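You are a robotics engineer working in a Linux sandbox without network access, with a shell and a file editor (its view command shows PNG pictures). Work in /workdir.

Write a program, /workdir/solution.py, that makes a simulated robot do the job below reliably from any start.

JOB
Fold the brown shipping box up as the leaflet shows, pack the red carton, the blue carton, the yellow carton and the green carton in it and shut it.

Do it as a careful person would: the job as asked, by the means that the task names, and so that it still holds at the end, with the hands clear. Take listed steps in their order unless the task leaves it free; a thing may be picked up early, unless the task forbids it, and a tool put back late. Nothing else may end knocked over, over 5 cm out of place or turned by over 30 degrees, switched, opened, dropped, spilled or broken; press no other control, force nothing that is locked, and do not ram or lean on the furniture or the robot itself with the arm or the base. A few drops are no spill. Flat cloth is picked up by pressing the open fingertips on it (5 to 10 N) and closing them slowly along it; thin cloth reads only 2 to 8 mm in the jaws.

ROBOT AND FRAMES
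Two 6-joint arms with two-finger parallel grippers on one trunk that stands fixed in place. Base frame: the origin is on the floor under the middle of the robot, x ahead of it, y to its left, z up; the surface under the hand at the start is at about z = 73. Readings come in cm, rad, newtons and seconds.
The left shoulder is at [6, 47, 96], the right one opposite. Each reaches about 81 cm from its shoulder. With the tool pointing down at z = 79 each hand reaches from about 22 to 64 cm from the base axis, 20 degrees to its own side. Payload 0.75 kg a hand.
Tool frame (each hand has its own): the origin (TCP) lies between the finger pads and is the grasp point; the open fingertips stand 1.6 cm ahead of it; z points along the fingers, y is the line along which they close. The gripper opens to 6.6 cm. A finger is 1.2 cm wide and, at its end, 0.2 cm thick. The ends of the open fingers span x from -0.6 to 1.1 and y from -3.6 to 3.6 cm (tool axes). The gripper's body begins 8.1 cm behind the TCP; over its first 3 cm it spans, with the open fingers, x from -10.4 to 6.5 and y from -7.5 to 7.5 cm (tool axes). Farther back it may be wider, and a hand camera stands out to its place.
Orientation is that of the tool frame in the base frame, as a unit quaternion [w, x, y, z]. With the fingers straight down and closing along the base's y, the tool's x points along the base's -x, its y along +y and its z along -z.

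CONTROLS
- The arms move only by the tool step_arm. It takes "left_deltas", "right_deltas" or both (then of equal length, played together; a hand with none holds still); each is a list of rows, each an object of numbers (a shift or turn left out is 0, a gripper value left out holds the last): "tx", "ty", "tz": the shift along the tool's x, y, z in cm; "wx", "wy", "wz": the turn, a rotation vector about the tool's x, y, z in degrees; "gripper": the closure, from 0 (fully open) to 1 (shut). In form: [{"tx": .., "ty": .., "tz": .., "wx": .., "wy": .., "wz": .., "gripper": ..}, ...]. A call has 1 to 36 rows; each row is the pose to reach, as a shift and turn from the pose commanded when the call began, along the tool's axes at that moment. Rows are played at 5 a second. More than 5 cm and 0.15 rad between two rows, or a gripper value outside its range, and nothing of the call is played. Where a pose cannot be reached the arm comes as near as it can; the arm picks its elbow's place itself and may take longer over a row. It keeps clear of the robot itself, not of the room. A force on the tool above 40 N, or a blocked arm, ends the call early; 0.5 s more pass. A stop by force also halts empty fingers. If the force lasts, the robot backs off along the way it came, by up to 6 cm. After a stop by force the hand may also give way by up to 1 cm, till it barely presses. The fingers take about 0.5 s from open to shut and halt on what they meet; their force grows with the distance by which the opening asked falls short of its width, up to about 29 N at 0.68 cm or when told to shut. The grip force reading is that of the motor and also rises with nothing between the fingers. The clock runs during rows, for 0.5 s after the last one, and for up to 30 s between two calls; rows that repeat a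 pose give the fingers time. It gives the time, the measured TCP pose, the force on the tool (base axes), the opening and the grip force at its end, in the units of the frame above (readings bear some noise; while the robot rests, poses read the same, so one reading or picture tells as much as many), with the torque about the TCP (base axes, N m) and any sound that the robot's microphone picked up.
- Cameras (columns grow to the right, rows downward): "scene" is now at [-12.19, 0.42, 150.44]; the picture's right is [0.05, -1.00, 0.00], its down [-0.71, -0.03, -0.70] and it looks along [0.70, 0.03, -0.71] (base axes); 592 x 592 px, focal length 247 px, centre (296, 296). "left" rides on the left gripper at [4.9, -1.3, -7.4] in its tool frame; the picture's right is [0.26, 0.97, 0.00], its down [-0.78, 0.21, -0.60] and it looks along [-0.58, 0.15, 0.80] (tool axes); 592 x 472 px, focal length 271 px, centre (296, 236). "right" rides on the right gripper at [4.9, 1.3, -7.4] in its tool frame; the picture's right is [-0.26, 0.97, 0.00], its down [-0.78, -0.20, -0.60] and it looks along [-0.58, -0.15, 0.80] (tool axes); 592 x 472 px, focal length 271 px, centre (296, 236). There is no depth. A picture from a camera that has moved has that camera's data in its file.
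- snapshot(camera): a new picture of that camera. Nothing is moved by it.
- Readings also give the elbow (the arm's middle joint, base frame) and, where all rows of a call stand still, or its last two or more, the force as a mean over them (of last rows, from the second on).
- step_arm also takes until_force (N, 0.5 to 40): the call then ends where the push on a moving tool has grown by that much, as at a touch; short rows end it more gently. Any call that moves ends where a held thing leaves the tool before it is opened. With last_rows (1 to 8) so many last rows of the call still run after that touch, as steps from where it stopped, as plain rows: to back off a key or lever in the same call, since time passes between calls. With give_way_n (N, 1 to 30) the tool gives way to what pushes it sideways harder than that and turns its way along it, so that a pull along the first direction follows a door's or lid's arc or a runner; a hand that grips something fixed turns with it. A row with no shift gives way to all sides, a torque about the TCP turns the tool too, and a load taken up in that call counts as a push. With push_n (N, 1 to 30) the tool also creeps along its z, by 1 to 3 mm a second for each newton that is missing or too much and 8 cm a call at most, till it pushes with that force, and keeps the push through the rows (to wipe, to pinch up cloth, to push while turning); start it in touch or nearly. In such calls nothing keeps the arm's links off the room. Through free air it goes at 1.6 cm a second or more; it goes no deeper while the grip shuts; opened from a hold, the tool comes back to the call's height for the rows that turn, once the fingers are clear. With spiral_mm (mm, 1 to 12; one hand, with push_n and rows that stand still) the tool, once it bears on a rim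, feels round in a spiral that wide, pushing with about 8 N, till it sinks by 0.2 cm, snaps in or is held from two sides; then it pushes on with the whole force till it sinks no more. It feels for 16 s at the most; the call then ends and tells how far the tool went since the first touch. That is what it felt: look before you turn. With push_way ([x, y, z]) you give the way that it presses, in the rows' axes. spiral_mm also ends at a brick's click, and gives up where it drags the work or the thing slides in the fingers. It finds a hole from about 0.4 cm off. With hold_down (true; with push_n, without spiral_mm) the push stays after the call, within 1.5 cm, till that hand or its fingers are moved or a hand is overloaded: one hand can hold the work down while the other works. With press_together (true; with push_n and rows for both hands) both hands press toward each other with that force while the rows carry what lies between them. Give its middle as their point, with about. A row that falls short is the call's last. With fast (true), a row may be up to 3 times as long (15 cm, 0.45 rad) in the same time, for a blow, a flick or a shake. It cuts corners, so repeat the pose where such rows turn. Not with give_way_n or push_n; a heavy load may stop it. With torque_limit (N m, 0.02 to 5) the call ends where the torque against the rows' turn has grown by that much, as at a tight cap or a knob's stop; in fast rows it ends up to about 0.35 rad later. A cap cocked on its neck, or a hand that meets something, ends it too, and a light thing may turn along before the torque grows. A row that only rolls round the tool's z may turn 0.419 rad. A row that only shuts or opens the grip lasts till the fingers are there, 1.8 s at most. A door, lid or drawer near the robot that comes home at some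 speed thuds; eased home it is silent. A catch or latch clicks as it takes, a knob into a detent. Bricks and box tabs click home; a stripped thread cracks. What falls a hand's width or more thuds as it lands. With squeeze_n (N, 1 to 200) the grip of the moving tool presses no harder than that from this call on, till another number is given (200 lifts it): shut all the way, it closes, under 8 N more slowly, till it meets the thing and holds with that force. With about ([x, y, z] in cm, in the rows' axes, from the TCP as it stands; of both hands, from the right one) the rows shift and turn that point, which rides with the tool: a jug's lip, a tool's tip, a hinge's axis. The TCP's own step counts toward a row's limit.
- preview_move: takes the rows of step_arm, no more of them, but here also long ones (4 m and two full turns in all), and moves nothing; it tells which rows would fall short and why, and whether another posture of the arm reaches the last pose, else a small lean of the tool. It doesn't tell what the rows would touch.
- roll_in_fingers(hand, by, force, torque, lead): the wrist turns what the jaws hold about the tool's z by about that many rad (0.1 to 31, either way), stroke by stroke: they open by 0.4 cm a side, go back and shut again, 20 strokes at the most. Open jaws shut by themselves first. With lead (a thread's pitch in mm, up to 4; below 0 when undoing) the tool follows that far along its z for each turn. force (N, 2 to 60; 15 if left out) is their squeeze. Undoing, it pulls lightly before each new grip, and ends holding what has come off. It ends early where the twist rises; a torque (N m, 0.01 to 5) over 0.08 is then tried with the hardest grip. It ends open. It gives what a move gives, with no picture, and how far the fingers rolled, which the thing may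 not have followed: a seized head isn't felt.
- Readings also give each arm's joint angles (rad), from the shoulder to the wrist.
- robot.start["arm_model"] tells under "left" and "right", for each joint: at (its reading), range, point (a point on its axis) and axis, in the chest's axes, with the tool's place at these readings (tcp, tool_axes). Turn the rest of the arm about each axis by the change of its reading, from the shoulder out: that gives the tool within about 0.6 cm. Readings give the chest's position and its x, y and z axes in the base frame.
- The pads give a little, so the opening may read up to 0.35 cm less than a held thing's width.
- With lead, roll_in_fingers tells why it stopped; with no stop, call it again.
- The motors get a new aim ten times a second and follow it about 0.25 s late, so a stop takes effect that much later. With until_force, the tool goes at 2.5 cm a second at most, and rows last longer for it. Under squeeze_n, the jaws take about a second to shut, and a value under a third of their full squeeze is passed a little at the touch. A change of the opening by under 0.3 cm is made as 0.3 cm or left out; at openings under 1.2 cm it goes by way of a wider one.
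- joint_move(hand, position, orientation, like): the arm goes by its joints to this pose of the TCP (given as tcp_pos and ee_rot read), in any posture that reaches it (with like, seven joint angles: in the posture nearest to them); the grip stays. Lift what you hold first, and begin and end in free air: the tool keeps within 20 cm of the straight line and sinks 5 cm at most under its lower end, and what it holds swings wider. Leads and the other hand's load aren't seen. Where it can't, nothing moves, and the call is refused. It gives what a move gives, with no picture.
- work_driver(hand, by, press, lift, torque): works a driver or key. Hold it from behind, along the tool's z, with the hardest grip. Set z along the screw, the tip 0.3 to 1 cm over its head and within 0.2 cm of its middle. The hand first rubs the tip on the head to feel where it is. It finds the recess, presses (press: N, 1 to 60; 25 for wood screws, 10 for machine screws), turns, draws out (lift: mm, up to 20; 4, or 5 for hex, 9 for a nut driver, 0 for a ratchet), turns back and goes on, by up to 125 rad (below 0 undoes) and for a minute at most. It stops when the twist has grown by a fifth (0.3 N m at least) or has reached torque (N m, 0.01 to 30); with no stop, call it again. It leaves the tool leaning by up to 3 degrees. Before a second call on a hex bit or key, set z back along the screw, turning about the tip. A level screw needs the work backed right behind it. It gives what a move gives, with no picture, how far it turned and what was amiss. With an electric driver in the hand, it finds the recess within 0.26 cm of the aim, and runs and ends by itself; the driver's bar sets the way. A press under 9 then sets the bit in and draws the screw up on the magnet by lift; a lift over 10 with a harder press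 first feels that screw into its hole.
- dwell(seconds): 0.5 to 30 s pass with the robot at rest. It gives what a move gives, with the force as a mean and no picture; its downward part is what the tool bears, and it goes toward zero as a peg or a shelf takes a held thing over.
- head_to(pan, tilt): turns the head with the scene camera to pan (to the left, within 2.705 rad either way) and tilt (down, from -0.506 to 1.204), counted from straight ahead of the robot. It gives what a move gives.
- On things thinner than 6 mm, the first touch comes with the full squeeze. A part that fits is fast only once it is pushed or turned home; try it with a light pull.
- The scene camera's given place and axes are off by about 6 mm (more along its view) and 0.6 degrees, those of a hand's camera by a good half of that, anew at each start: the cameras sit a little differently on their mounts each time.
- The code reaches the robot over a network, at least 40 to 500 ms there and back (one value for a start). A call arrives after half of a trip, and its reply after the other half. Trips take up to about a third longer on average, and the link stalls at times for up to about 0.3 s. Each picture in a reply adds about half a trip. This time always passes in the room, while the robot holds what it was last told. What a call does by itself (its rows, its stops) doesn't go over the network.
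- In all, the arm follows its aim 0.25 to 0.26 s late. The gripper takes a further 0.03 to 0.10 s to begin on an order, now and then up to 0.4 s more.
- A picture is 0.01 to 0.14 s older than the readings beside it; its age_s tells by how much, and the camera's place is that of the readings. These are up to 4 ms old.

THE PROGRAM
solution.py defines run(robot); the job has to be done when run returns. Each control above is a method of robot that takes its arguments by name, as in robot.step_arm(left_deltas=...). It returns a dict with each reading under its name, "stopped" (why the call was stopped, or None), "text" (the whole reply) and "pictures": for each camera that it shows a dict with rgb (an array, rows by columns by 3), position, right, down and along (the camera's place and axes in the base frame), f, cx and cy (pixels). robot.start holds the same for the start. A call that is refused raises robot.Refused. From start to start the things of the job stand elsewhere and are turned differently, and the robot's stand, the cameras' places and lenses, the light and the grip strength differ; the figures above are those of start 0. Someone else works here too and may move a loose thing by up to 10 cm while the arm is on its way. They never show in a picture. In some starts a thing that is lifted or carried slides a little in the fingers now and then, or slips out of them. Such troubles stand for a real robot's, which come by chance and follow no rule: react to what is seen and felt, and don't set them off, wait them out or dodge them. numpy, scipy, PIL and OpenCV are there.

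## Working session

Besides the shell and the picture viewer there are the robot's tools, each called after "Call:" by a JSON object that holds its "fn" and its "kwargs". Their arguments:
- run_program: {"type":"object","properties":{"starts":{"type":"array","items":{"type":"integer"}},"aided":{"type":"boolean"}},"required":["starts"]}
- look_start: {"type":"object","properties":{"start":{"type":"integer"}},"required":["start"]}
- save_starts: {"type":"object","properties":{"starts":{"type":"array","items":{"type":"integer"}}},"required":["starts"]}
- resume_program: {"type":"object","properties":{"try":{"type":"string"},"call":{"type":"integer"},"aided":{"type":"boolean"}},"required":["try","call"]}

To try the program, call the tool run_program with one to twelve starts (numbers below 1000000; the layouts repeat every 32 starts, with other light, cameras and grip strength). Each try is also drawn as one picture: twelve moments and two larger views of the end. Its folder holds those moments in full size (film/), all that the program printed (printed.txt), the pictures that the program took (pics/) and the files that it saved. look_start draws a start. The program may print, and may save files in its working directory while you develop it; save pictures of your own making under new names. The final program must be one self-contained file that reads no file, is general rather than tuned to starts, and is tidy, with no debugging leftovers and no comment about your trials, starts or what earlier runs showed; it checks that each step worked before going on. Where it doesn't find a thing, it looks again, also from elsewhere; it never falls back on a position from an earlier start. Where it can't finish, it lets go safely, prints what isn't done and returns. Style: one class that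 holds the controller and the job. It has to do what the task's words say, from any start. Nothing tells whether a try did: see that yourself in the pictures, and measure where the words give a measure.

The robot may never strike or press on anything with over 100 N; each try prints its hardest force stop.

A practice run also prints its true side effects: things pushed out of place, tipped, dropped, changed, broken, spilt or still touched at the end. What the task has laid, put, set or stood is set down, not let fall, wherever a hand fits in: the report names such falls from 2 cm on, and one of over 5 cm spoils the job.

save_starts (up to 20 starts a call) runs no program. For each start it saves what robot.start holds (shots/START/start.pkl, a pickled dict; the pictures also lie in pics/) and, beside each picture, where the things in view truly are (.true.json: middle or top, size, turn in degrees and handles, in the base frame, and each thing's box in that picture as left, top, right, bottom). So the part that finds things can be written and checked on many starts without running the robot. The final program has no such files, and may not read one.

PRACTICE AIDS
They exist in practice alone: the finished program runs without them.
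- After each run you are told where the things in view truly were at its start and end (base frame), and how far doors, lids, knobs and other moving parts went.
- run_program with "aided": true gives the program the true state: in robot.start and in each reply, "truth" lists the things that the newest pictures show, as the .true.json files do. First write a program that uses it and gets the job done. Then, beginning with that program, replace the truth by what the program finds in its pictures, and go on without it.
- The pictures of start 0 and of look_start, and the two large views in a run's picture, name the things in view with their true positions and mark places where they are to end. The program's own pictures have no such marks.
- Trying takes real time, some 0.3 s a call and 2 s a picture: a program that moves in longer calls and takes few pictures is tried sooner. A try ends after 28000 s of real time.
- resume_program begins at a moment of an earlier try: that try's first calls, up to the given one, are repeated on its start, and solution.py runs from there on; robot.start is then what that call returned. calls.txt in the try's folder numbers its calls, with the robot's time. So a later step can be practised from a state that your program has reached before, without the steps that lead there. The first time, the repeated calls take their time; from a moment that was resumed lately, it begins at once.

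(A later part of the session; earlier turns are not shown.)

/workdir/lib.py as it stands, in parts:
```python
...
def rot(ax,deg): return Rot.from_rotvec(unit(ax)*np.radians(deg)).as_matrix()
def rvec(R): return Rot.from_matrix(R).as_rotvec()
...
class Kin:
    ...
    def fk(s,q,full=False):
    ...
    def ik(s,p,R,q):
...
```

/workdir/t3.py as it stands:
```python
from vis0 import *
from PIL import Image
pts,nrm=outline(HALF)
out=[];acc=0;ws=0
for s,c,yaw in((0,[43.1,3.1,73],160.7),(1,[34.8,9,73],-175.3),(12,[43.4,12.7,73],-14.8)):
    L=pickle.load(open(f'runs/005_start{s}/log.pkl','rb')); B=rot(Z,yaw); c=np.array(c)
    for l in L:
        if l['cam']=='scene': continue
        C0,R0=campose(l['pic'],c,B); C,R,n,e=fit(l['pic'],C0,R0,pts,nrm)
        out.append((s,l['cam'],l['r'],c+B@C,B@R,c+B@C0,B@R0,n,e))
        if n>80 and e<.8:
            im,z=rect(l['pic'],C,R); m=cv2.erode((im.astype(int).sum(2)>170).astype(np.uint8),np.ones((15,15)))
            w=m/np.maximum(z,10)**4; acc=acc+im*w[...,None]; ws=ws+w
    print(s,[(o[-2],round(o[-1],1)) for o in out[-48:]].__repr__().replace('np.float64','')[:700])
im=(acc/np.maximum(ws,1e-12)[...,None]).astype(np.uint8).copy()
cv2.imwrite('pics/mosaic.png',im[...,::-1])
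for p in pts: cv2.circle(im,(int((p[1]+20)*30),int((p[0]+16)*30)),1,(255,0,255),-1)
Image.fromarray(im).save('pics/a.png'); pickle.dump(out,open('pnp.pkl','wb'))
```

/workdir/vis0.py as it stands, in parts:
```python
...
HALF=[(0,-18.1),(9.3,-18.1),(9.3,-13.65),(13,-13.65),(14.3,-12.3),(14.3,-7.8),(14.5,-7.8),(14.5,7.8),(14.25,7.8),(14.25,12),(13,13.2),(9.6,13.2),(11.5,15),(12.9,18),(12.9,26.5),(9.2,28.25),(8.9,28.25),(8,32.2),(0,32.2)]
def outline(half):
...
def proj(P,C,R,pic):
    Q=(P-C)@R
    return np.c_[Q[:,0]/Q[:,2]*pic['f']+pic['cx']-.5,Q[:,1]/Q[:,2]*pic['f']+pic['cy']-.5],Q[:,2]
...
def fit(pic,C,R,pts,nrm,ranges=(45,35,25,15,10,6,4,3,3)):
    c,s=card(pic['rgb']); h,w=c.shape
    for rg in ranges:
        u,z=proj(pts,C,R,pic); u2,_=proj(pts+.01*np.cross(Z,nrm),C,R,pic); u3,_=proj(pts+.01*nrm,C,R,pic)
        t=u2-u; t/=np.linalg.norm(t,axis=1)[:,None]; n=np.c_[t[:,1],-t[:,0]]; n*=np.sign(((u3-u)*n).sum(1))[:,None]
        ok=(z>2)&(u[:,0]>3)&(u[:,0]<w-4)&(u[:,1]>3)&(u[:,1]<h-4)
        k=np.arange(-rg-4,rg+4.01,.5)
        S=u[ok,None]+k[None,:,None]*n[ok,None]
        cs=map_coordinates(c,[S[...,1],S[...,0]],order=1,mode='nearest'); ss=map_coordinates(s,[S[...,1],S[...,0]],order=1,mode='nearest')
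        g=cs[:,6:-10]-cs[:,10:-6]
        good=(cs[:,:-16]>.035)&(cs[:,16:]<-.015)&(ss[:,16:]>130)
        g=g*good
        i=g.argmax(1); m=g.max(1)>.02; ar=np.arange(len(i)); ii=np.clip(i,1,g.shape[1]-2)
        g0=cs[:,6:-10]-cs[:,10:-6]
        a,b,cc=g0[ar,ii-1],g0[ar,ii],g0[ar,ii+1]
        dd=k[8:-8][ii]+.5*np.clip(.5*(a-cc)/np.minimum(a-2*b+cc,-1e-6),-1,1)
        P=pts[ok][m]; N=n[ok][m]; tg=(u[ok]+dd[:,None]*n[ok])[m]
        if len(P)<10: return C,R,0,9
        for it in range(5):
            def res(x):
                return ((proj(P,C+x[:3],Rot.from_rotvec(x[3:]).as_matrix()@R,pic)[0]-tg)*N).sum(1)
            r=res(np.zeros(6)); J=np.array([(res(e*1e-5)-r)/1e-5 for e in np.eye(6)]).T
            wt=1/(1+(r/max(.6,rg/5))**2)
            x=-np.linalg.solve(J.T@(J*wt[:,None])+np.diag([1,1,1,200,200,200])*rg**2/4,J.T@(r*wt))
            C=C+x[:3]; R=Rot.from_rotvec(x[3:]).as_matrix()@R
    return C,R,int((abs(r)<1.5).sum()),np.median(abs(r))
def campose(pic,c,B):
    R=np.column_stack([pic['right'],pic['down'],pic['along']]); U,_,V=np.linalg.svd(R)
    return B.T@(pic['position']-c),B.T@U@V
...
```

View /workdir/pics/a.png

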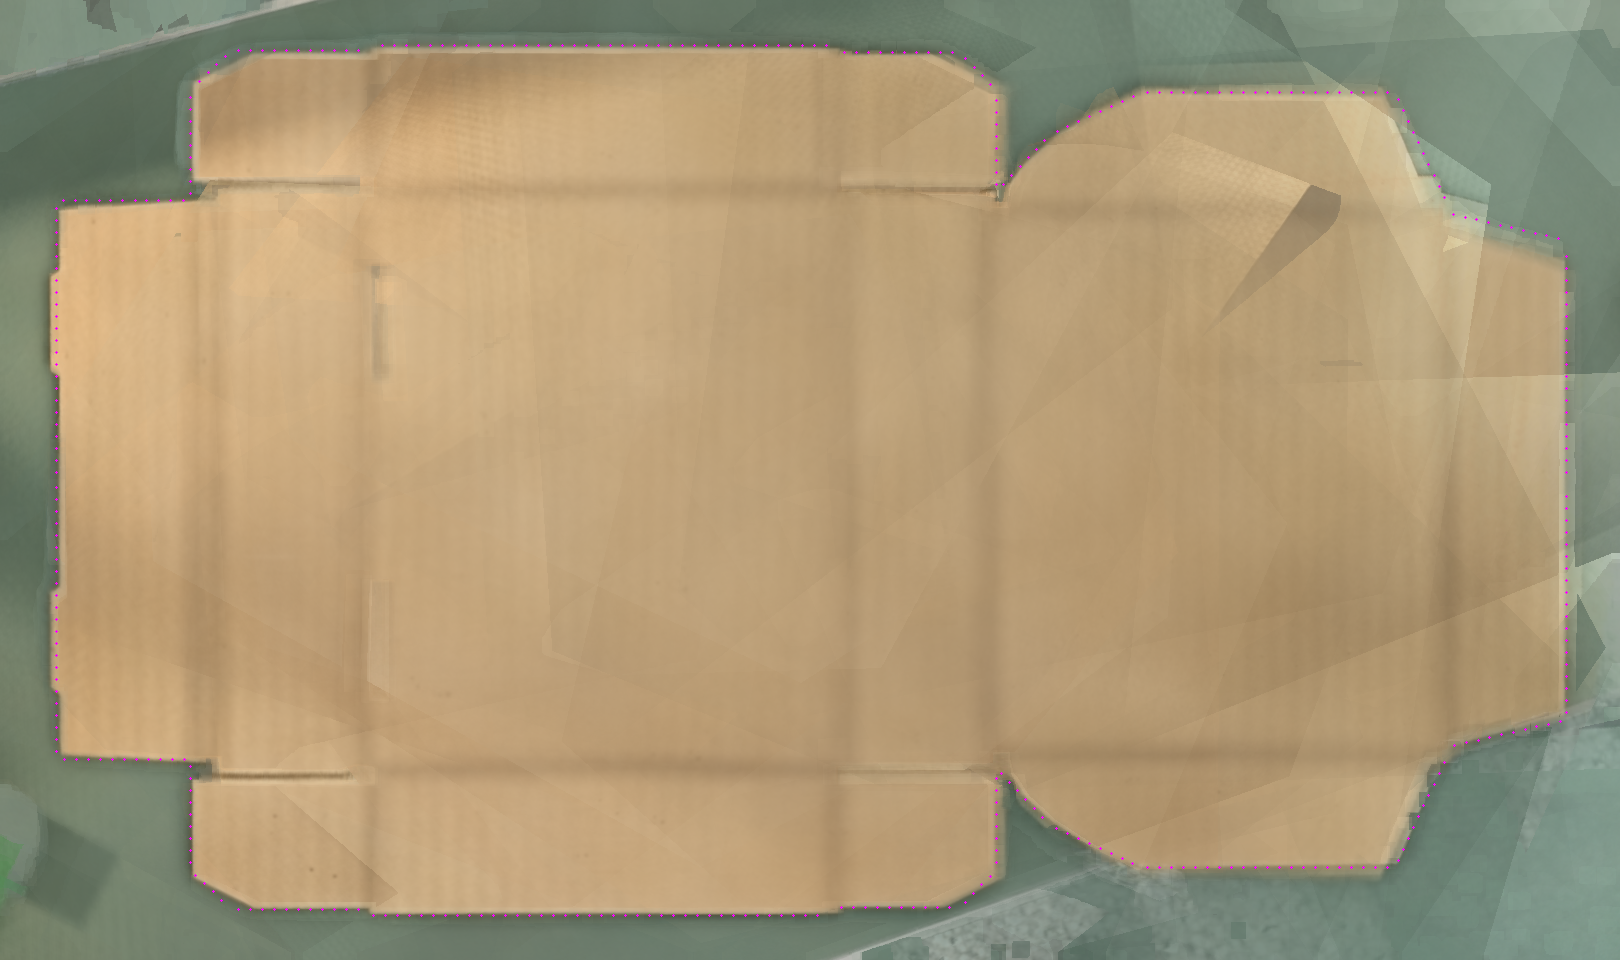

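```bash
cd /workdir; python3 - <<'E'
import re
s=open('vis0.py').read()
s=re.sub(r'HALF=.*','HALF=[(0,-18.0),(3.5,-18.0),(3.6,-18.3),(6.9,-18.3),(7,-18),(9.1,-18.0),(9.3,-13.6),(10,-13.57),(13.2,-13.57),(14.25,-11.6),(14.25,-7.7),(14.43,-7.7),(14.43,7.9),(14.25,7.9),(14.25,11.4),(13.1,13.3),(9.8,13.3),(9.7,13.6),(11.3,14.8),(12.3,16.4),(13,18),(13,26.1),(9.2,27.8),(8.7,28.3),(7.6,32.2),(0,32.2)]',s)
open('vis0.py','w').write(s)
s=open('t3.py').read()
s=s.replace("n>80 and e<.8","n>130 and e<.5").replace("np.maximum(z,10)**4","np.maximum(z,17)**4").replace(";\n    print(s,[","").replace("    print(s,[(o","    0 and print(s,[(o").replace(">170)",">60)")
open('t3.py','w').write(s)
E
python3 t3.py; cat > t4.py <<'E'
from lib import *
out=pickle.load(open('pnp.pkl','rb'))
for s in (0,1,12):
    M,_=pickle.load(open(f'runs/005_start{s}/rec.pkl','rb'))
    for h in H:
        K=Kin(M[h],np.array([0,0,96.]))
        print(s,h)
        rows=[];ys=[];ex=[]
        for ss,hh,r,C,R,C0,R0,n,e in out:
            if ss!=s or hh!=h or n<90 or e>.5: continue
            q=np.array(r[h+'_joint angles']); p,Rt,A,P=K.fk(q,True)
            D=R@R0.T; w=rvec(D); dp=C+D@(p-C0)-p
            J=np.vstack([np.cross(A,p-P).T,A.T])
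            dq=np.linalg.solve(J,np.r_[dp,w])
            if s==0 or s==12 and h=='left': print('  ',q[K.J],'dp',dp,'w',np.degrees(w),'wt',np.degrees(Rt.T@w),'dq',np.degrees(dq).round(1))
            rows.append(J*np.r_[1,1,1,20,20,20][:,None]); ys.append(np.r_[dp,20*w])
        A=np.vstack(rows);y=np.hstack(ys); x=np.linalg.lstsq(A,y,rcond=None)[0]; r=(y-A@x).reshape(-1,6)
        print('  fit dq',np.degrees(x),'res',r.std(0)[:3],np.degrees(r.std(0)[3:]/20),'mean',r.mean(0))
E
python3 t4.py
```

```text
0 left
   [1.1  0.98 0.82 0.13 1.21 2.15] dp [ 0.26  0.04 -1.12] w [ 3.28 -3.67 -6.58] wt [ 0.57 -4.32  6.97] dq [ 1.1  3.1 -4.4 -4.4  3.  -4.2]
   [ 0.7   0.88  0.89  0.03  1.4  -0.72] dp [-0.04 -0.26 -0.89] w [ 4.91 -2.44 -6.51] wt [-3.21  4.73  6.3 ] dq [ 2.2  2.4 -2.9 -5.5  1.9 -3.2]
   [1.04 0.76 1.26 0.   1.15 0.19] dp [ 0.48  0.01 -1.04] w [ 3.84 -3.32 -7.7 ] wt [-5.2   0.64  7.6 ] dq [ 1.5  2.5 -2.6 -5.4  1.7 -3.9]
   [ 1.04  0.74  1.58 -0.68  1.19  0.36] dp [ 1.13 -0.92  0.31] w [ 5.29 -1.06 -7.16] wt [-5.36 -0.56  7.17] dq [ 1.2  2.3 -3.1 -4.9  2.5 -4.8]
   [ 1.1   0.47  1.72 -0.21  0.62  1.32] dp [ 0.35 -0.71 -0.85] w [ 4.79 -3.83 -7.78] wt [-2.38 -1.88  9.43] dq [ 1.2  2.8 -3.2 -4.7  2.4 -4.5]
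   [ 0.62  0.32  1.76  0.    0.94 -0.73] dp [ 0.38 -0.5  -0.82] w [ 5.32 -1.7  -7.94] wt [-2.09  4.17  8.51] dq [ 2.4  2.6 -2.5 -5.7  1.6 -2.8]
   [ 0.73  0.98  0.6   0.4   1.6  -0.21] dp [ 0.13 -0.35 -2.04] w [ 3.23 -3.26 -6.45] wt [-4.27  3.18  5.87] dq [ 1.7  5.4 -7.7 -4.7  3.7 -3.5]
   [0.87 0.82 0.94 0.04 1.4  0.72] dp [ 0.41 -0.18 -1.02] w [ 4.81 -2.34 -6.26] wt [-5.34 -1.57  6.07] dq [ 1.6  3.9 -5.4 -5.1  3.8 -3.6]
   [ 0.36  0.56  1.55  0.56  1.51 -0.27] dp [-0.74 -0.22 -1.31] w [ 2.25 -1.71 -7.86] wt [-5.27  3.72  5.3 ] dq [ 2.7  1.7 -1.6 -4.8  0.8 -3. ]
   [ 0.77  0.64  1.57  0.33  0.75 -0.46] dp [-0.21 -0.33 -1.27] w [ 3.95 -3.14 -8.76] wt [-2.44  3.21  9.28] dq [ 1.7  2.4 -2.6 -5.8  1.6 -3.3]
   [ 0.84  0.89  1.11  0.62  1.24 -0.54] dp [-0.5   0.2  -1.63] w [ 2.22 -3.86 -8.08] wt [-3.28  4.84  7.13] dq [ 1.7  2.5 -3.3 -5.5  2.3 -3.5]
   [ 1.06  0.64  1.17 -0.05  1.09  1.09] dp [ 0.38  0.39 -1.1 ] w [ 3.98 -4.43 -6.94] wt [-2.69 -2.99  8.22] dq [ 0.9  1.   0.4 -4.7 -0.3 -5.1]
   [ 1.29  0.79  0.97 -0.22  0.81  2.16] dp [ 0.19 -0.56 -1.21] w [ 4.46 -6.06 -5.41] wt [ 0.1  -3.19  8.7 ] dq [ 1.   3.3 -4.1 -4.3  2.7 -5. ]
   [ 1.07  0.95  0.89 -0.01  1.32  1.49] dp [ 0.38  0.09 -0.89] w [ 3.96 -2.99 -6.74] wt [-2.39 -4.42  6.69] dq [ 1.2  3.  -4.1 -4.7  3.1 -4.3]
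   [ 1.03  0.67  1.4  -0.2   1.16  1.31] dp [ 0.66 -0.19 -0.57] w [ 4.53 -2.14 -7.46] wt [-2.97 -4.01  7.47] dq [ 1.4  2.6 -2.9 -4.9  2.4 -4.3]
   [ 0.79  0.73  1.14  0.07  1.28 -0.8 ] dp [ 0.09 -0.21 -1.07] w [ 4.34 -2.93 -7.09] wt [-2.7   4.73  6.93] dq [ 2.1  2.3 -2.3 -5.5  1.3 -3.3]
   [1.   0.87 0.99 0.54 1.19 0.17] dp [-0.22  0.12 -1.6 ] w [ 2.83 -4.25 -7.43] wt [-5.1   2.14  7.12] dq [ 1.4  3.2 -4.6 -5.4  3.5 -3.3]
   [ 0.87  0.92  1.05 -0.05  1.3   0.09] dp [ 0.63  0.5  -1.12] w [ 3.56 -2.91 -8.35] wt [-5.54  0.04  7.76] dq [ 1.2  1.6 -0.6 -5.6 -0.4 -5.1]
   [ 0.69  0.47  1.57 -0.01  1.13 -0.26] dp [ 0.4  -0.29 -0.78] w [ 4.96 -1.52 -7.77] wt [-4.4   3.12  7.63] dq [ 2.2  2.7 -2.8 -5.5  2.1 -3.1]
   [ 0.58  0.38  1.65  0.06  1.12 -0.83] dp [ 0.3  -0.33 -0.8 ] w [ 4.87 -1.44 -7.92] wt [-2.07  4.88  7.77] dq [ 2.4  2.4 -2.4 -5.5  1.6 -2.9]
   [ 1.02  0.5   1.51 -0.35  1.22 -0.35] dp [ 0.95 -0.56 -0.28] w [ 5.15 -2.4  -6.85] wt [-4.16  3.12  7.22] dq [ 1.4  2.9 -3.2 -5.1  2.2 -4.2]
  fit dq [ 1.52  2.47 -2.67 -5.04  1.85 -4.05] res [0.27 0.31 0.17] [0.32 0.38 0.28] mean [ 0.05 -0.11 -0.    0.07 -0.02 -0.  ]
0 right
   [ 1.02  0.79  1.27 -0.46  0.81  2.88] dp [ 0.76 -1.14 -0.88] w [-0.4   3.48 -2.  ] wt [ 3.27 -1.37  1.91] dq [-2.1  1.  -1.2  4.5  1.5 -3.1]
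   [0.75 0.93 0.93 0.   1.26 2.5 ] dp [-0.2  -0.69 -0.56] w [ 1.62  3.68 -0.34] wt [3.91 0.92 0.4 ] dq [-1.7  0.3  0.6  3.9  0.8 -2.5]
   [ 0.86  0.53  1.6  -0.08  0.48  2.33] dp [ 0.75 -0.71 -0.99] w [-0.25  2.6  -1.37] wt [ 2.05 -0.58  2.03] dq [-1.7  1.5 -1.2  4.   1.5 -2.9]
   [ 1.16  0.65  1.56 -0.34  0.88  1.08] dp [ 0.41 -0.48 -0.31] w [-0.42  3.02 -1.18] wt [-0.17  3.13  0.94] dq [-1.7  0.6 -1.1  3.9  1.3 -3.3]
   [ 0.66  0.11  2.23  0.93  0.59 -0.34] dp [0.77 0.74 0.3 ] w [ 2.35  1.33 -0.36] wt [-2.48  0.24  1.12] dq [-1.1  1.6 -1.8  3.7  1.9 -2.8]
   [0.73 0.95 0.78 0.05 1.38 2.3 ] dp [-0.26 -0.65 -0.55] w [1.64 3.45 0.32] wt [ 3.48  1.59 -0.16] dq [-1.5 -0.   1.2  3.6  0.4 -2.4]
   [ 0.87  0.41  1.9  -0.19  0.74  0.69] dp [-0.03 -0.39 -0.47] w [ 0.83  2.44 -0.83] wt [-1.41  2.12  0.92] dq [-1.5  0.5  0.   3.7  0.  -3.2]
   [ 0.48  0.97  0.93  0.37  1.87 -0.34] dp [-0.17 -0.06  0.16] w [4.48 2.62 0.29] wt [-4.18 -0.43 -3.06] dq [-1.3  0.3  0.5  3.4  0.7 -3.3]
   [ 0.83  0.58  1.56 -0.03  0.84 -0.56] dp [ 0.04  0.02 -0.34] w [ 0.97  2.67 -0.76] wt [-2.68 -0.42  1.15] dq [-1.1  1.  -1.2  3.6  1.3 -2.3]
   [ 0.59  0.53  1.49  0.36  1.43 -1.18] dp [-0.15  0.28  0.23] w [3.46 2.35 0.28] wt [-2.17 -3.3  -1.4 ] dq [-1.2  0.4 -0.   3.6  0.8 -3.1]
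   [ 0.91  0.53  1.48  0.27  0.97 -0.15] dp [ 0.23  0.32 -0.  ] w [1.21 2.67 0.18] wt [-2.83  0.62  0.51] dq [-1.1  1.3 -1.8  3.4  1.9 -2.4]
   [0.63 0.87 1.13 0.25 1.61 0.61] dp [-0.82 -0.19  0.41] w [4.86 1.6  1.11] wt [-3.6   1.55 -3.48] dq [-1.  -2.7  4.8  3.4 -2.6 -4.8]
   [ 0.93  0.96  0.57 -0.19  1.65  2.64] dp [-0.26 -0.97 -0.42] w [1.51 4.05 0.9 ] wt [ 4.09  1.03 -1.29] dq [-1.8 -3.   6.1  4.1 -2.3 -2.1]
   [ 0.93  0.9   0.99 -0.17  1.18  0.37] dp [-0.04  0.   -0.37] w [-0.03  2.93 -0.92] wt [-1.55  2.52  0.81] dq [-0.8  1.8 -3.   2.7  2.9 -1.2]
   [ 0.91  0.66  1.3   0.04  1.29 -0.64] dp [-0.08  0.09 -0.11] w [1.36 3.42 0.23] wt [-3.44 -1.21 -0.55] dq [-1.2  0.9 -1.2  3.5  1.5 -2.7]
   [0.76 0.7  1.24 0.42 1.26 0.54] dp [-0.07  0.2   0.15] w [2.38 2.12 0.72] wt [-2.34  2.14 -0.78] dq [-0.9  0.5 -0.4  3.2  0.9 -2.7]
   [ 0.98  0.91  0.77 -0.08  1.39 -0.57] dp [-0.08 -0.49 -0.26] w [1.01 3.47 0.78] wt [-3.5  -1.03 -0.63] dq [-1.4 -0.2  0.7  3.6  0.4 -2.7]
  fit dq [-1.38  0.89 -1.08  3.61  1.68 -2.72] res [0.25 0.29 0.19] [0.45 0.51 0.5 ] mean [-0.07 -0.03 -0.03  0.11 -0.08  0.  ]
1 left
  fit dq [-0.05  0.08  0.61  1.82 -1.34 -1.82] res [0.25 0.37 0.22] [0.68 0.62 0.52] mean [-0.01  0.02 -0.03 -0.08 -0.04  0.02]
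1 right
  fit dq [-1.15  0.03 -0.04  1.99  0.65 -2.12] res [0.45 0.5  0.39] [0.82 0.8  0.38] mean [ 0.01  0.06 -0.04  0.06  0.06  0.01]
12 left
   [ 0.45  0.41  1.96  0.21  0.73 -0.74] dp [-0.48 -0.25  0.26] w [ 3.62  0.18 -2.92] wt [-1.31  3.44  2.85] dq [ 2.2 -0.1 -1.1 -5.3  2.5  3.4]
   [0.31 0.43 1.91 0.45 0.67 0.75] dp [ 0.13 -0.89 -0.11] w [ 3.15  0.73 -2.71] wt [-3.17 -0.91  2.62] dq [ 2.2  1.3 -3.  -6.   2.4  4.7]
   [ 1.04  0.87  1.11 -0.07  1.    2.27] dp [ 0.5  -0.13  0.16] w [ 2.24 -2.07 -1.69] wt [ 1.01 -2.52  2.18] dq [ 0.6  1.2 -2.8 -3.1  2.4 -0. ]
   [0.73 0.94 0.96 0.44 1.12 2.35] dp [ 0.18  0.3  -0.41] w [ 2.94 -1.83 -1.74] wt [ 1.77 -2.9   1.86] dq [ 0.7  0.8 -1.8 -3.9  1.4  0.8]
   [0.92 0.76 1.26 0.05 0.88 1.41] dp [-0.01 -0.34  0.07] w [ 2.74 -1.43 -1.99] wt [-1.69 -2.03  2.56] dq [ 1.1  1.2 -2.8 -3.4  2.9  0.7]
   [ 0.79  0.39  1.93 -0.05  0.66 -0.36] dp [-0.55 -0.22 -0.28] w [ 2.79 -2.06 -2.64] wt [-2.54  1.55  3.18] dq [ 2.3  0.3  0.3 -5.5  0.1  3.4]
   [0.33 0.23 2.11 0.64 0.43 1.64] dp [ 0.37 -0.56 -0.21] w [ 2.16  1.23 -3.75] wt [-2.31 -1.62  3.5 ] dq [ 0.6  1.7 -3.3 -5.9  3.4  2.8]
   [ 0.85  0.51  1.74 -0.22  0.82  2.18] dp [ 0.71 -0.39  0.31] w [ 2.3  -1.41 -2.73] wt [ 0.74 -2.22  3.04] dq [ 0.7  1.1 -2.4 -2.9  2.1 -0.6]
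   [-0.04  0.63  1.44  0.48  1.51 -0.47] dp [-0.43 -0.21 -0.29] w [ 3.69  1.36 -2.86] wt [-3.5   3.35  0.38] dq [ 1.9  0.5 -1.2 -3.9  1.3  1.7]
   [ 0.25  0.5   2.22  1.48  0.72 -0.64] dp [-1.06 -1.21  0.07] w [ 1.08  0.46 -4.15] wt [-2.05  2.63  2.74] dq [ 2.4 -0.3 -0.8 -4.1  0.   2.8]
   [0.92 0.95 0.93 0.34 1.62 0.5 ] dp [0.14 0.02 0.04] w [ 4.06 -1.47 -2.13] wt [-4.82  0.19 -0.11] dq [ 1.3  2.6 -5.5 -3.6  4.8  2. ]
   [ 0.3   0.71  1.34  0.1   1.22 -0.97] dp [-0.22  0.02  0.18] w [ 4.23  0.88 -2.02] wt [-0.57  4.53  1.35] dq [ 1.6  0.8 -2.1 -4.2  3.2  1.8]
   [ 0.29  0.55  1.66  0.01  1.01 -1.27] dp [-0.21  0.19  0.1 ] w [ 3.56 -0.34 -2.6 ] wt [-0.43  3.75  2.31] dq [ 1.5 -0.1 -0.  -4.2  0.8  1.4]
   [ 0.44  0.8   0.97  0.23  1.71 -0.2 ] dp [-0.32  0.01 -0.  ] w [ 4.29 -0.98 -1.43] wt [-4.2   1.93 -0.32] dq [ 1.7  0.2 -0.8 -3.9  1.3  1.5]
   [ 0.75  0.54  1.48 -0.15  1.32  0.08] dp [-0.1  -0.43  0.2 ] w [ 3.72 -2.01 -1.76] wt [-4.38  0.76  1.11] dq [ 2.3  1.  -1.5 -4.   2.   2. ]
   [ 0.28  0.39  1.89  0.72  1.07 -0.47] dp [-1.03 -0.29 -0.43] w [ 3.06 -0.15 -3.34] wt [-3.06  2.57  2.13] dq [ 2.1 -0.3  0.  -3.8 -0.   1.6]
   [ 0.84  0.42  1.58 -0.04  1.2   0.3 ] dp [ 0.09 -0.05  0.07] w [ 3.22 -1.79 -1.97] wt [-3.74  0.1   1.85] dq [ 1.5  0.9 -1.4 -3.7  1.8  1. ]
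   [ 0.94  0.62  1.23 -0.07  1.45  0.27] dp [ 0.08 -0.02  0.14] w [ 3.23 -2.15 -1.23] wt [-3.99  0.24  0.73] dq [ 1.4  1.  -1.8 -3.6  2.2  1. ]
   [ 0.93  0.84  0.99 -0.24  1.18  2.64] dp [ 0.65 -0.14  0.35] w [ 2.39 -2.   -1.17] wt [ 2.14 -1.88  1.72] dq [ 0.5  1.6 -3.3 -2.9  2.4 -0.4]
   [0.59 0.39 1.61 0.   1.13 1.31] dp [ 0.56 -0.29 -0.16] w [ 3.38 -0.95 -1.76] wt [-1.91 -2.92  1.79] dq [ 1.4  1.9 -2.7 -3.7  1.9  1.2]
  fit dq [ 1.34  0.64 -1.34 -3.8   1.57  1.19] res [0.44 0.22 0.17] [0.4  0.49 0.27] mean [ 0.05 -0.11  0.02  0.12  0.07 -0.01]
12 right
  fit dq [ 0.61  0.37 -0.77 -1.22  0.02  0.68] res [0.11 0.14 0.19] [0.63 0.34 0.21] mean [ 0.02  0.04  0.02 -0.05  0.05 -0.02]
```

View /workdir/pics/a.png

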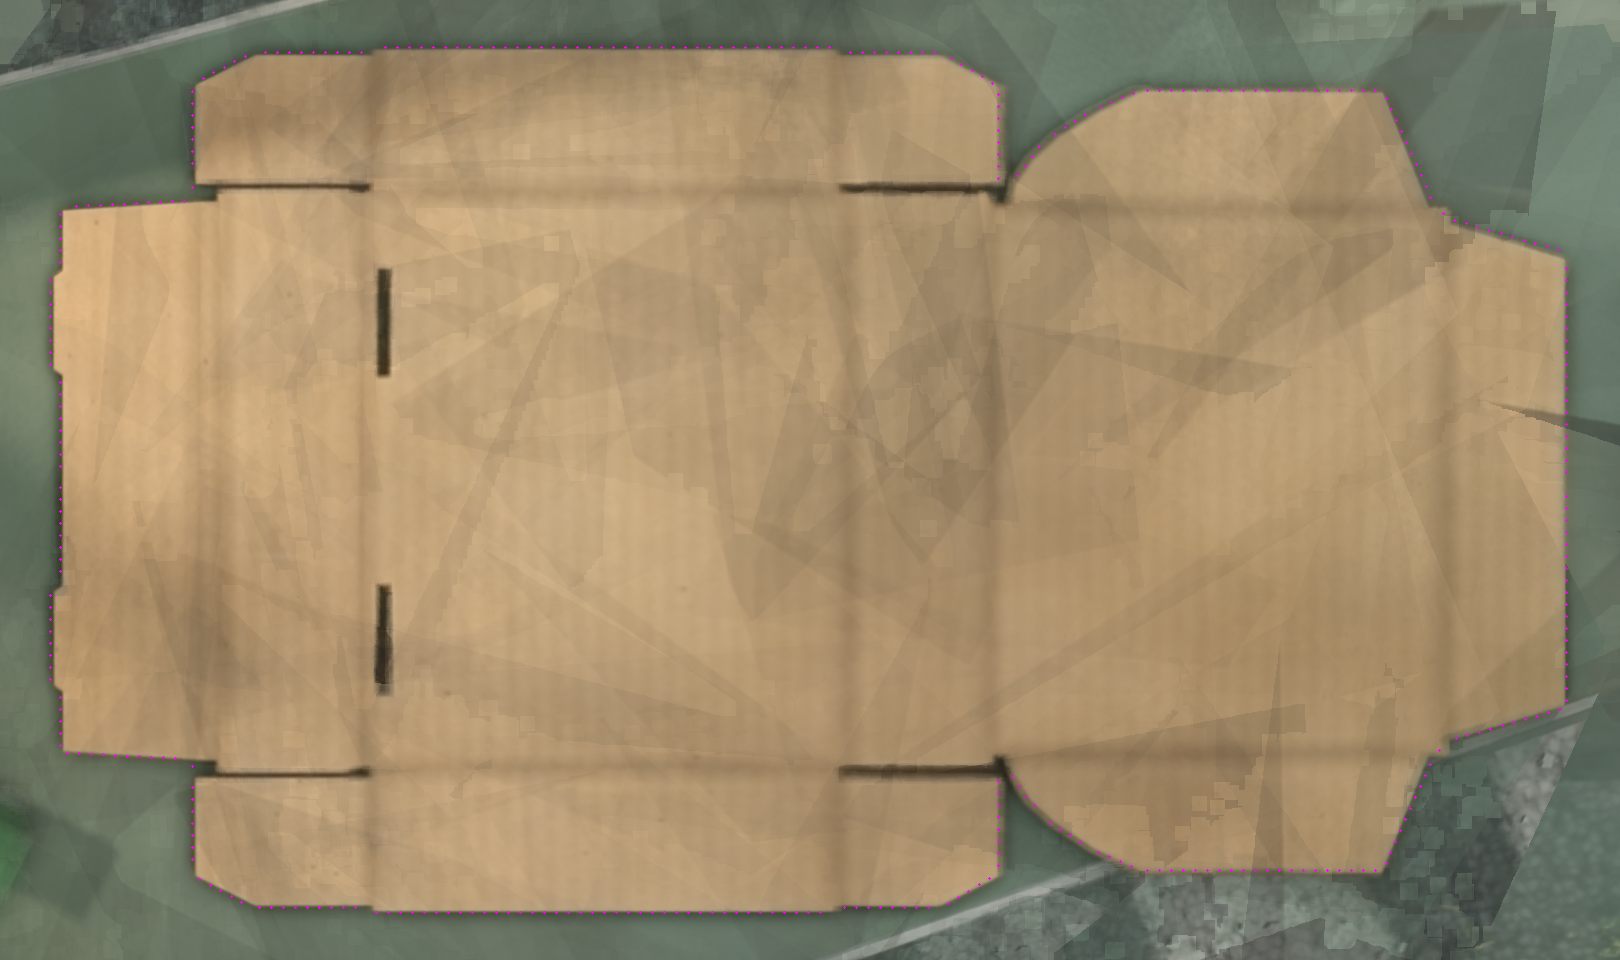

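```bash
cd /workdir; python3 - <<'E'
s=open('vis0.py').read()
s=s.replace("    return C,R,int((abs(r)<1.5).sum()),np.median(abs(r))","    k=abs(r)<1.5; fit.last=(P[k],N[k],tg[k])\n    return C,R,int(k.sum()),np.median(abs(r))")
s=s.replace("(0,-18.0),(3.5,-18.0),(3.6,-18.3),(6.9,-18.3),(7,-18),(9.1,-18.0)","(0,-17.95),(3.5,-17.95),(3.7,-18.25),(6.8,-18.25),(7,-17.95),(9.05,-17.95)").replace("(10,-13.57),(13.2,-13.57),(14.25,-11.6)","(10,-13.52),(13.2,-13.52),(14.22,-11.55)").replace("(9.7,13.6),(11.3,14.8),(12.3,16.4),(13,18),(13,26.1),(9.2,27.8),(8.7,28.3),(7.6,32.2)","(9.7,13.6),(10.6,14.3),(11.5,15.3),(12.3,16.6),(13,18.05),(13,26.1),(9.2,27.7),(8.6,28.3),(7.45,32.2)").replace("(13.1,13.3),(9.8,13.3)","(13.15,13.35),(9.8,13.35)")
open('vis0.py','w').write(s)
E
cat > t3.py <<'E'
from vis0 import *
pts,nrm=outline(HALF)
out=[]
for s,c,yaw in((0,[43.1,3.1,73],160.7),(1,[34.8,9,73],-175.3),(12,[43.4,12.7,73],-14.8)):
    L=pickle.load(open(f'runs/005_start{s}/log.pkl','rb')); B=rot(Z,yaw); c=np.array(c)
    M,rec=pickle.load(open(f'runs/005_start{s}/rec.pkl','rb'))
    for l in L:
        if l['cam']=='scene': continue
        C0,R0=campose(l['pic'],c,B); C,R,n,e=fit(l['pic'],C0,R0,pts,nrm)
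        rr=[x for x in rec if x[3]['time']==l['r']['time']][0]
        if n>60 and e<.5: out.append((s,l['cam'],l['r'],c+B@C,B@R,c+B@C0,B@R0,n,e,fit.last,c,B,rr[1],rr[2]))
pickle.dump(out,open('pnp.pkl','wb'))
E
python3 t3.py; cat > t4.py <<'E'
from vis0 import *
from scipy.optimize import least_squares
out=pickle.load(open('pnp.pkl','rb'))
pic=dict(f=270.8,cx=296,cy=236)
for s in (0,1,12):
    M,_=pickle.load(open(f'runs/005_start{s}/rec.pkl','rb'))
    for h in H:
        K=Kin(M[h],np.array([0,0,96.]))
        D=[]
        for ss,hh,r,C,R,C0,R0,n,e,cor,c,B,cmd,q0 in out:
            if ss!=s or hh!=h: continue
            q=np.array(r[h+'_joint angles']); p,Rt,A,P=K.fk(q,True)
            qc,_=K.ik(*cmd,q)
            D.append((q,Rt.T@(C0-p),Rt.T@R0,cor,np.cross(A,p-P)[:,2]/50,np.sign(q-q0)[K.J],C,R,(qc-q)[K.J]))
        mp=np.mean([d[1] for d in D],0); mR=Rot.from_matrix([d[2] for d in D]).mean().as_matrix()
        def cam(x,d):
            q=d[0].copy(); q[K.J]+=x[:6]+x[12:18]*d[4]+x[18:24]*d[5]; p,Rt=K.fk(q)
            return p+Rt@(mp+x[6:9]),Rt@Rot.from_rotvec(x[9:12]).as_matrix()@mR,p
        print(s,h,len(D),mp)
        for nx,sg in((12,[.1]*6+[.5]*3+[.01]*3),(18,[.1]*6+[.5]*3+[.01]*3+[.03]*6),(24,[.1]*6+[.5]*3+[.01]*3+[.03]*12)):
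            def res(y,split=False):
                x=np.r_[y[:nx],np.zeros(24-nx)]; o=[]; b=y[nx:]
                for d in D:
                    C,R,_=cam(x,d); P,N,tg=d[3]
                    o.append(((proj(P@(rot(Z,b[2])@B).T+c+[b[0],b[1],0],C,R,{**pic,'f':270.8+b[3]})[0]-tg)*N).sum(1))
                return o if split else np.r_[np.hstack(o),y[:nx]/sg*3,b[:3]/[.05,.05,.1]*3,b[3]]
            y=least_squares(res,np.zeros(nx+4),loss='soft_l1',x_scale=np.r_[sg,1,1,1,1],max_nfev=12).x
            o=res(y,True); x=np.r_[y[:nx],np.zeros(24-nx)]
            E=[]
            for d in D:
                if len(d[3][0])>120:
                    C,R,p=cam(x,d); E.append(d[6]+d[7]@R.T@(p-C)-p)
            print('  ',nx,'rms px',np.sqrt(np.mean(np.hstack(o)**2)).round(2),'tcp',np.std(E,0),'dq',np.degrees(x[:6]),'mount',x[6:9],np.degrees(x[9:12]),'df',y[-1].round(1))
            if nx>12: print('       grav',np.degrees(x[12:18]),'back',np.degrees(x[18:]))
E
python3 t4.py
```

```text
0 left 22 [ 4.87 -1.25 -7.41]
   12 rms px 2384.17 tcp [0.94 0.53 0.36] dq [ 3.11  1.96 -0.6   1.97 -0.91 -1.72] mount [-0.02  0.01  0.03] [ 0.02 -0.01  0.02] df -0.0
   18 rms px 1889.36 tcp [1.2  0.55 0.39] dq [ 3.54  2.32 -1.28  2.45 -2.31 -2.16] mount [-0.03  0.01  0.05] [ 0.02 -0.02  0.02] df -0.0
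       grav [-0.   -0.23  0.07  0.04 -0.    0.  ] back [0. 0. 0. 0. 0. 0.]
   24 rms px 1872.42 tcp [1.23 0.49 0.4 ] dq [ 3.32  2.15 -1.04  2.25 -1.87 -1.98] mount [-0.03  0.01  0.04] [ 0.02 -0.02  0.02] df -0.0
       grav [-0.   -0.21  0.05  0.03 -0.    0.  ] back [ 0.27  0.17  0.08  0.16 -0.17 -0.17]
0 right 24 [ 4.83  1.3  -7.33]
   12 rms px 7157.48 tcp [0.79 0.53 0.47] dq [-0.8   3.96  3.25 -1.35  1.98 -0.18] mount [-0.01 -0.    0.02] [ 0.   -0.02 -0.  ] df -0.0
   18 rms px 5559.23 tcp [0.29 0.46 0.3 ] dq [-0.02  0.08  0.07 -0.02  0.04 -0.01] mount [-0. -0.  0.] [-0. -0. -0.] df -0.0
       grav [ 0.   -0.01 -0.    0.    0.    0.  ] back [0. 0. 0. 0. 0. 0.]
   24 rms px 5530.45 tcp [0.28 0.46 0.29] dq [-0.02  0.08  0.07 -0.02  0.04 -0.01] mount [-0. -0.  0.] [-0. -0. -0.] df -0.0
       grav [-0.   -0.01 -0.    0.   -0.    0.  ] back [-0.  0. -0.  0.  0. -0.]
1 left 24 [ 4.86 -1.27 -7.42]
   12 rms px 2547.14 tcp [0.19 0.25 0.17] dq [ 0.    0.02  0.01 -0.01  0.01 -0.  ] mount [-0.  0.  0.] [ 0. -0.  0.] df -0.0
   18 rms px 2533.35 tcp [0.19 0.25 0.17] dq [ 0.    0.02  0.02 -0.01  0.01 -0.01] mount [-0.  0.  0.] [ 0. -0.  0.] df -0.0
       grav [ 0. -0. -0. -0.  0. -0.] back [0. 0. 0. 0. 0. 0.]
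   24 rms px 2542.4 tcp [0.19 0.25 0.17] dq [ 0.    0.01  0.01 -0.01  0.01 -0.  ] mount [-0.  0.  0.] [ 0. -0.  0.] df -0.0
       grav [ 0. -0. -0. -0.  0. -0.] back [-0.  0. -0.  0.  0. -0.]
1 right 15 [ 4.86  1.31 -7.32]
   12 rms px 252.07 tcp [0. 0. 0.] dq [-10.52 -27.02  -9.28   7.54  -2.9    4.95] mount [ 0.61  0.15 -0.34] [-0.14  0.6   0.05] df -0.3
   18 rms px 236.77 tcp [0. 0. 0.] dq [ -9.87 -29.51  -6.26   9.28  -1.04   6.69] mount [ 0.79  0.18 -0.44] [-0.17  0.8   0.07] df -0.4
       grav [ 0.    2.76  0.03 -0.27 -0.56 -0.  ] back [0. 0. 0. 0. 0. 0.]
   24 rms px 242.49 tcp [0. 0. 0.] dq [ -7.18 -25.75  -7.47   5.97  -3.89   2.97] mount [ 0.62  0.15 -0.34] [-0.17  0.59  0.03] df -0.3
       grav [-0.    2.41  0.11 -0.18 -0.49 -0.  ] back [ 3.    4.11 -2.4   0.05 -1.5   0.12]
12 left 24 [ 4.85 -1.32 -7.42]
   12 rms px 1.24 tcp [0.13 0.13 0.12] dq [ 1.63  0.03  0.07 -3.63  0.86  1.14] mount [ 0.1  -0.58 -0.07] [-0.41  0.23  0.04] df 0.7
   18 rms px 1.2 tcp [0.17 0.12 0.12] dq [ 0.96 -0.16  0.07 -3.63  0.84  1.11] mount [ 0.11 -0.55 -0.03] [-0.34  0.24  0.03] df 0.8
       grav [ 0.   -0.04 -0.31 -0.52 -0.23 -0.  ] back [0. 0. 0. 0. 0. 0.]
   24 rms px 1.15 tcp [0.16 0.15 0.13] dq [ 1.08 -0.02 -0.15 -3.61  0.88  1.05] mount [ 0.2  -0.6  -0.14] [-0.37  0.15  0.  ] df 2.3
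       grav [ 0.   -0.03 -0.43 -0.76  0.07 -0.  ] back [-0.03 -0.01  0.01  0.05  0.03 -0.  ]
12 right 20 [ 4.87  1.22 -7.35]
   12 rms px 1.04 tcp [0.09 0.07 0.11] dq [ 0.34  0.39 -0.21 -1.43 -0.35  0.47] mount [ 0.16 -0.06 -0.37] [-0.31  0.19  0.01] df 1.3
   18 rms px 1.01 tcp [0.09 0.07 0.11] dq [ 0.45  0.54 -1.1  -1.5  -0.52  0.5 ] mount [ 0.11 -0.06 -0.25] [-0.4   0.37  0.01] df 3.0
       grav [ 0.    0.43 -1.82 -0.47  0.34  0.  ] back [0. 0. 0. 0. 0. 0.]
   24 rms px 0.93 tcp [0.11 0.06 0.11] dq [ 0.83  1.34 -1.56 -1.58 -0.48  0.52] mount [ 0.15 -0.1  -0.32] [-0.45  0.3   0.02] df 2.4
       grav [ 0.    1.03 -2.52 -0.5   0.93 -0.  ] back [-0.01  0.07  0.08  0.04  0.06  0.03]
```

```bash
cd /workdir; sed -i 's/cor,c,B,cmd,q0 in out/cor,c_,B_,cmd,q0 in out/; s/            q=np.array(r\[h+._joint angles.\]); p,Rt,A,P=K.fk(q,True)/            c,B=c_,B_; q=np.array(r[h+"_joint angles"]); p,Rt,A,P=K.fk(q,True)/; s/for s in (0,1,12)/for s in (0,1)/' t4.py; python3 t4.py
```

```text
0 left 22 [ 4.87 -1.25 -7.41]
   12 rms px 1.15 tcp [0.13 0.25 0.18] dq [ 1.22  0.7  -0.68 -4.81  1.65 -4.27] mount [-0.06 -0.05  0.69] [-0.59  0.05  0.05] df 0.9
   18 rms px 0.99 tcp [0.14 0.26 0.15] dq [ 1.04  0.57 -0.96 -4.92  1.37 -4.44] mount [-0.01  0.    0.64] [-0.58 -0.02  0.04] df 1.5
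       grav [ 0.   -0.04 -0.98  0.25  1.05  0.  ] back [0. 0. 0. 0. 0. 0.]
   24 rms px 0.87 tcp [0.23 0.22 0.15] dq [ 2.25  0.8  -1.33 -4.91  1.42 -4.31] mount [ 0.03 -0.05  0.56] [-0.55 -0.05  0.04] df 2.3
       grav [ 0.    0.02 -1.27  0.08  1.4   0.  ] back [-0.06 -0.02  0.01  0.01 -0.02  0.03]
0 right 24 [ 4.83  1.3  -7.33]
   12 rms px 1.19 tcp [0.09 0.13 0.13] dq [-1.29  0.18 -0.91  3.15  1.67 -2.62] mount [-0.18 -0.08  0.5 ] [ 0.1   0.16 -0.01] df 1.0
   18 rms px 1.19 tcp [0.1  0.11 0.14] dq [-1.42  0.51 -1.05  3.23  1.79 -2.59] mount [-0.2  -0.11  0.58] [ 0.08  0.14 -0.01] df 0.4
       grav [-0.    0.27  0.01 -0.21 -0.23 -0.01] back [0. 0. 0. 0. 0. 0.]
   24 rms px 1.1 tcp [0.09 0.12 0.13] dq [-1.52  1.   -1.43  3.23  1.78 -2.53] mount [-0.16 -0.09  0.38] [ 0.06  0.08 -0.02] df 0.9
       grav [ 0.    0.44 -0.19  0.42  0.68 -0.  ] back [-0.05  0.05  0.05 -0.01 -0.05  0.05]
1 left 24 [ 4.86 -1.27 -7.42]
   12 rms px 1.11 tcp [0.11 0.07 0.12] dq [-0.24 -0.02 -0.04  1.39 -0.39 -1.57] mount [0.27 0.04 0.44] [-0.01  0.23  0.  ] df 0.7
   18 rms px 1.09 tcp [0.11 0.07 0.13] dq [-0.19 -0.01 -0.14  1.36 -0.43 -1.59] mount [0.29 0.02 0.39] [-0.03  0.21  0.01] df 0.9
       grav [ 0.   -0.09 -0.07  0.56  0.25 -0.01] back [0. 0. 0. 0. 0. 0.]
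   24 rms px 0.98 tcp [0.1  0.08 0.12] dq [-0.26 -0.07 -0.1   1.4  -0.45 -1.66] mount [0.34 0.04 0.38] [0.01 0.17 0.  ] df 1.5
       grav [ 0.   -0.06 -0.27 -0.21 -0.07 -0.01] back [-0.02  0.01 -0.02  0.07  0.04  0.06]
1 right 15 [ 4.86  1.31 -7.32]
   12 rms px 1.2 tcp [0. 0. 0.] dq [-0.84 -0.18 -0.28  2.07  1.1  -1.59] mount [-0.62 -0.3   0.48] [-0.23  0.25 -0.  ] df 0.4
   18 rms px 1.16 tcp [0. 0. 0.] dq [-0.79  0.56 -0.71  2.09  1.22 -1.53] mount [-0.56 -0.29  0.52] [-0.21  0.12  0.  ] df 0.2
       grav [-0.    0.62 -0.42 -0.14  0.41 -0.  ] back [0. 0. 0. 0. 0. 0.]
   24 rms px 1.06 tcp [0. 0. 0.] dq [-1.01  0.45 -0.65  2.09  1.3  -1.43] mount [-0.56 -0.3   0.41] [-0.29  0.18  0.  ] df 0.2
       grav [ 0.    0.34  0.04  0.48  0.32 -0.  ] back [ 0.02 -0.1  -0.02  0.03  0.    0.07]
```

```bash
cd /workdir; cat > t2.py <<'E'
from lib import *
for s in (0,1,12):
    M,rec=pickle.load(open(f'runs/005_start{s}/rec.pkl','rb'))
    for h in H:
        K=Kin(M[h],np.array([0,0,96.]))
        E=[];T=[];G=[];S=[];pq=None;Q=[]
        for hh,c,q0,r in rec:
            if hh!=h: continue
            q=np.array(r[h+'_joint angles']); qc,e=K.ik(c[0],c[1],q)
            p,R,A,P=K.fk(q,True)
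            J=np.vstack([np.cross(A,p-P).T/100,A.T])
            T.append(J.T@np.r_[r[h+'_contact_force'],r[h+'_ft_torque']]);E.append((q-qc)[K.J]);G.append(np.cross(A,P[4]-P)[:,2]/50);S.append((q-q0)[K.J]);Q.append(q)
        E=np.array(E);T=np.array(T);G=np.array(G);S=np.array(S);Q=np.array(Q)
        print(s,h)
        for j in range(6):
            A=np.c_[T[:,j],np.ones(len(E)),G[:,j]*(j in(1,2))]
            x=np.linalg.lstsq(A,E[:,j],rcond=None)[0]
            m=abs(S[:,j])>.03; t=T[m,j];sg=np.sign(S[m,j])
            print('  j',j,'kp',(1/x[0]).round(0),'bias mrad',(x[1:]*1000).round(1),'res',(1000*np.std(E[:,j]-A@x)).round(1),'tau +/-',np.median(t[sg>0]).round(2),np.median(t[sg<0]).round(2),t[sg>0].std().round(2),t[sg<0].std().round(2),' E+/-',(1000*np.median(E[m,j][sg>0])).round(0),(1000*np.median(E[m,j][sg<0])).round(0))
E
python3 t2.py
```

```text
0 left
  j 0 kp -1616.0 bias mrad [-0.8  0. ] res 2.9 tau +/- 0.02 -0.02 0.5 0.49  E+/- -3.0 2.0
  j 1 kp -181.0 bias mrad [53.3 44.3] res 17.3 tau +/- 0.54 -0.06 0.66 0.59  E+/- -10.0 29.0
  j 2 kp 239.0 bias mrad [ 9.9 23.8] res 6.5 tau +/- -1.8 2.09 0.78 0.32  E+/- -10.0 7.0
  j 3 kp 170.0 bias mrad [-1.  0.] res 4.4 tau +/- -0.06 0.01 0.15 0.1  E+/- -4.0 3.0
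  j 4 kp -906.0 bias mrad [1.9 0. ] res 5.3 tau +/- 1.49 -1.14 1.24 1.28  E+/- -2.0 6.0
  j 5 kp 85.0 bias mrad [0.6 0. ] res 4.7 tau +/- -0.0 0.01 0.03 0.03  E+/- -3.0 4.0
0 right
  j 0 kp 1396.0 bias mrad [0.6 0. ] res 3.1 tau +/- -0.12 -0.19 0.49 0.38  E+/- -1.0 4.0
  j 1 kp -83.0 bias mrad [10.7 -1.6] res 16.2 tau +/- 0.57 0.05 0.69 0.49  E+/- -10.0 25.0
  j 2 kp 209.0 bias mrad [23.4 53.4] res 9.0 tau +/- -2.01 2.05 0.53 1.23  E+/- -13.0 6.0
  j 3 kp 1107.0 bias mrad [-0.3  0. ] res 5.4 tau +/- -0.01 0.0 0.16 0.13  E+/- -5.0 2.0
  j 4 kp -723.0 bias mrad [5. 0.] res 7.5 tau +/- 1.44 -1.33 1.27 1.29  E+/- 1.0 9.0
  j 5 kp 60.0 bias mrad [0.4 0. ] res 6.2 tau +/- -0.01 -0.01 0.03 0.02  E+/- -4.0 5.0
1 left
  j 0 kp 411.0 bias mrad [-0.9  0. ] res 3.0 tau +/- -0.18 -0.05 0.22 0.7  E+/- -4.0 1.0
  j 1 kp -265.0 bias mrad [67.6 54.3] res 18.8 tau +/- 0.59 -0.17 0.83 0.6  E+/- -10.0 32.0
  j 2 kp 197.0 bias mrad [ 52.5 103.1] res 7.9 tau +/- -1.95 2.04 1.06 1.11  E+/- -10.0 9.0
  j 3 kp -651.0 bias mrad [-5.6  0. ] res 4.2 tau +/- -0.01 0.01 0.22 0.08  E+/- -9.0 -2.0
  j 4 kp -479.0 bias mrad [3.1 0. ] res 7.5 tau +/- 1.16 -0.96 1.31 1.23  E+/- -2.0 8.0
  j 5 kp 25.0 bias mrad [1. 0.] res 4.7 tau +/- -0.0 0.02 0.02 0.02  E+/- -3.0 7.0
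1 right
  j 0 kp 5624.0 bias mrad [0. 0.] res 3.4 tau +/- -0.14 -0.31 0.52 0.52  E+/- -3.0 2.0
  j 1 kp -124.0 bias mrad [10.6  1.8] res 17.8 tau +/- 0.27 0.11 0.61 0.31  E+/- -14.0 26.0
  j 2 kp 190.0 bias mrad [2.8 6.2] res 5.5 tau +/- -1.66 1.7 0.67 1.42  E+/- -9.0 6.0
  j 3 kp -2909.0 bias mrad [-0.2  0. ] res 6.0 tau +/- 0.15 -0.01 0.17 0.1  E+/- 1.0 1.0
  j 4 kp -343.0 bias mrad [0.5 0. ] res 6.3 tau +/- 0.3 -0.9 1.28 1.03  E+/- -3.0 5.0
  j 5 kp 15.0 bias mrad [0.8 0. ] res 5.6 tau +/- -0.01 -0.0 0.03 0.03  E+/- -3.0 6.0
12 left
  j 0 kp 871.0 bias mrad [-0.7  0. ] res 3.2 tau +/- 0.15 0.16 0.22 0.32  E+/- -4.0 3.0
  j 1 kp -164.0 bias mrad [50.5 42.3] res 14.8 tau +/- 0.41 0.05 0.31 0.36  E+/- -5.0 27.0
  j 2 kp 227.0 bias mrad [ 3.5 12.9] res 4.2 tau +/- -1.68 1.76 0.98 0.41  E+/- -10.0 6.0
  j 3 kp 1733.0 bias mrad [-4.9  0. ] res 5.4 tau +/- -0.08 0.13 0.16 0.09  E+/- -6.0 -4.0
  j 4 kp -628.0 bias mrad [3.9 0. ] res 4.1 tau +/- 1.29 -0.96 0.71 0.86  E+/- 0.0 7.0
  j 5 kp 10.0 bias mrad [2.2 0. ] res 5.6 tau +/- -0.01 0.01 0.03 0.02  E+/- -3.0 10.0
12 right
  j 0 kp 1282.0 bias mrad [-0.2  0. ] res 3.2 tau +/- -0.18 0.03 0.51 0.36  E+/- -3.0 3.0
  j 1 kp -90.0 bias mrad [128.9 101.8] res 16.1 tau +/- 1.13 0.05 0.32 0.7  E+/- -11.0 30.0
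  j 2 kp 226.0 bias mrad [33.9 71.4] res 7.8 tau +/- -2.01 2.39 1.24 0.48  E+/- -12.0 4.0
  j 3 kp 43866.0 bias mrad [-0.2  0. ] res 6.0 tau +/- 0.02 -0.01 0.08 0.13  E+/- -4.0 5.0
  j 4 kp -557.0 bias mrad [3.4 0. ] res 6.8 tau +/- 1.43 -0.99 1.14 1.49  E+/- -3.0 4.0
  j 5 kp -24.0 bias mrad [1.1 0. ] res 5.4 tau +/- 0.01 -0.01 0.02 0.03  E+/- -5.0 5.0
```

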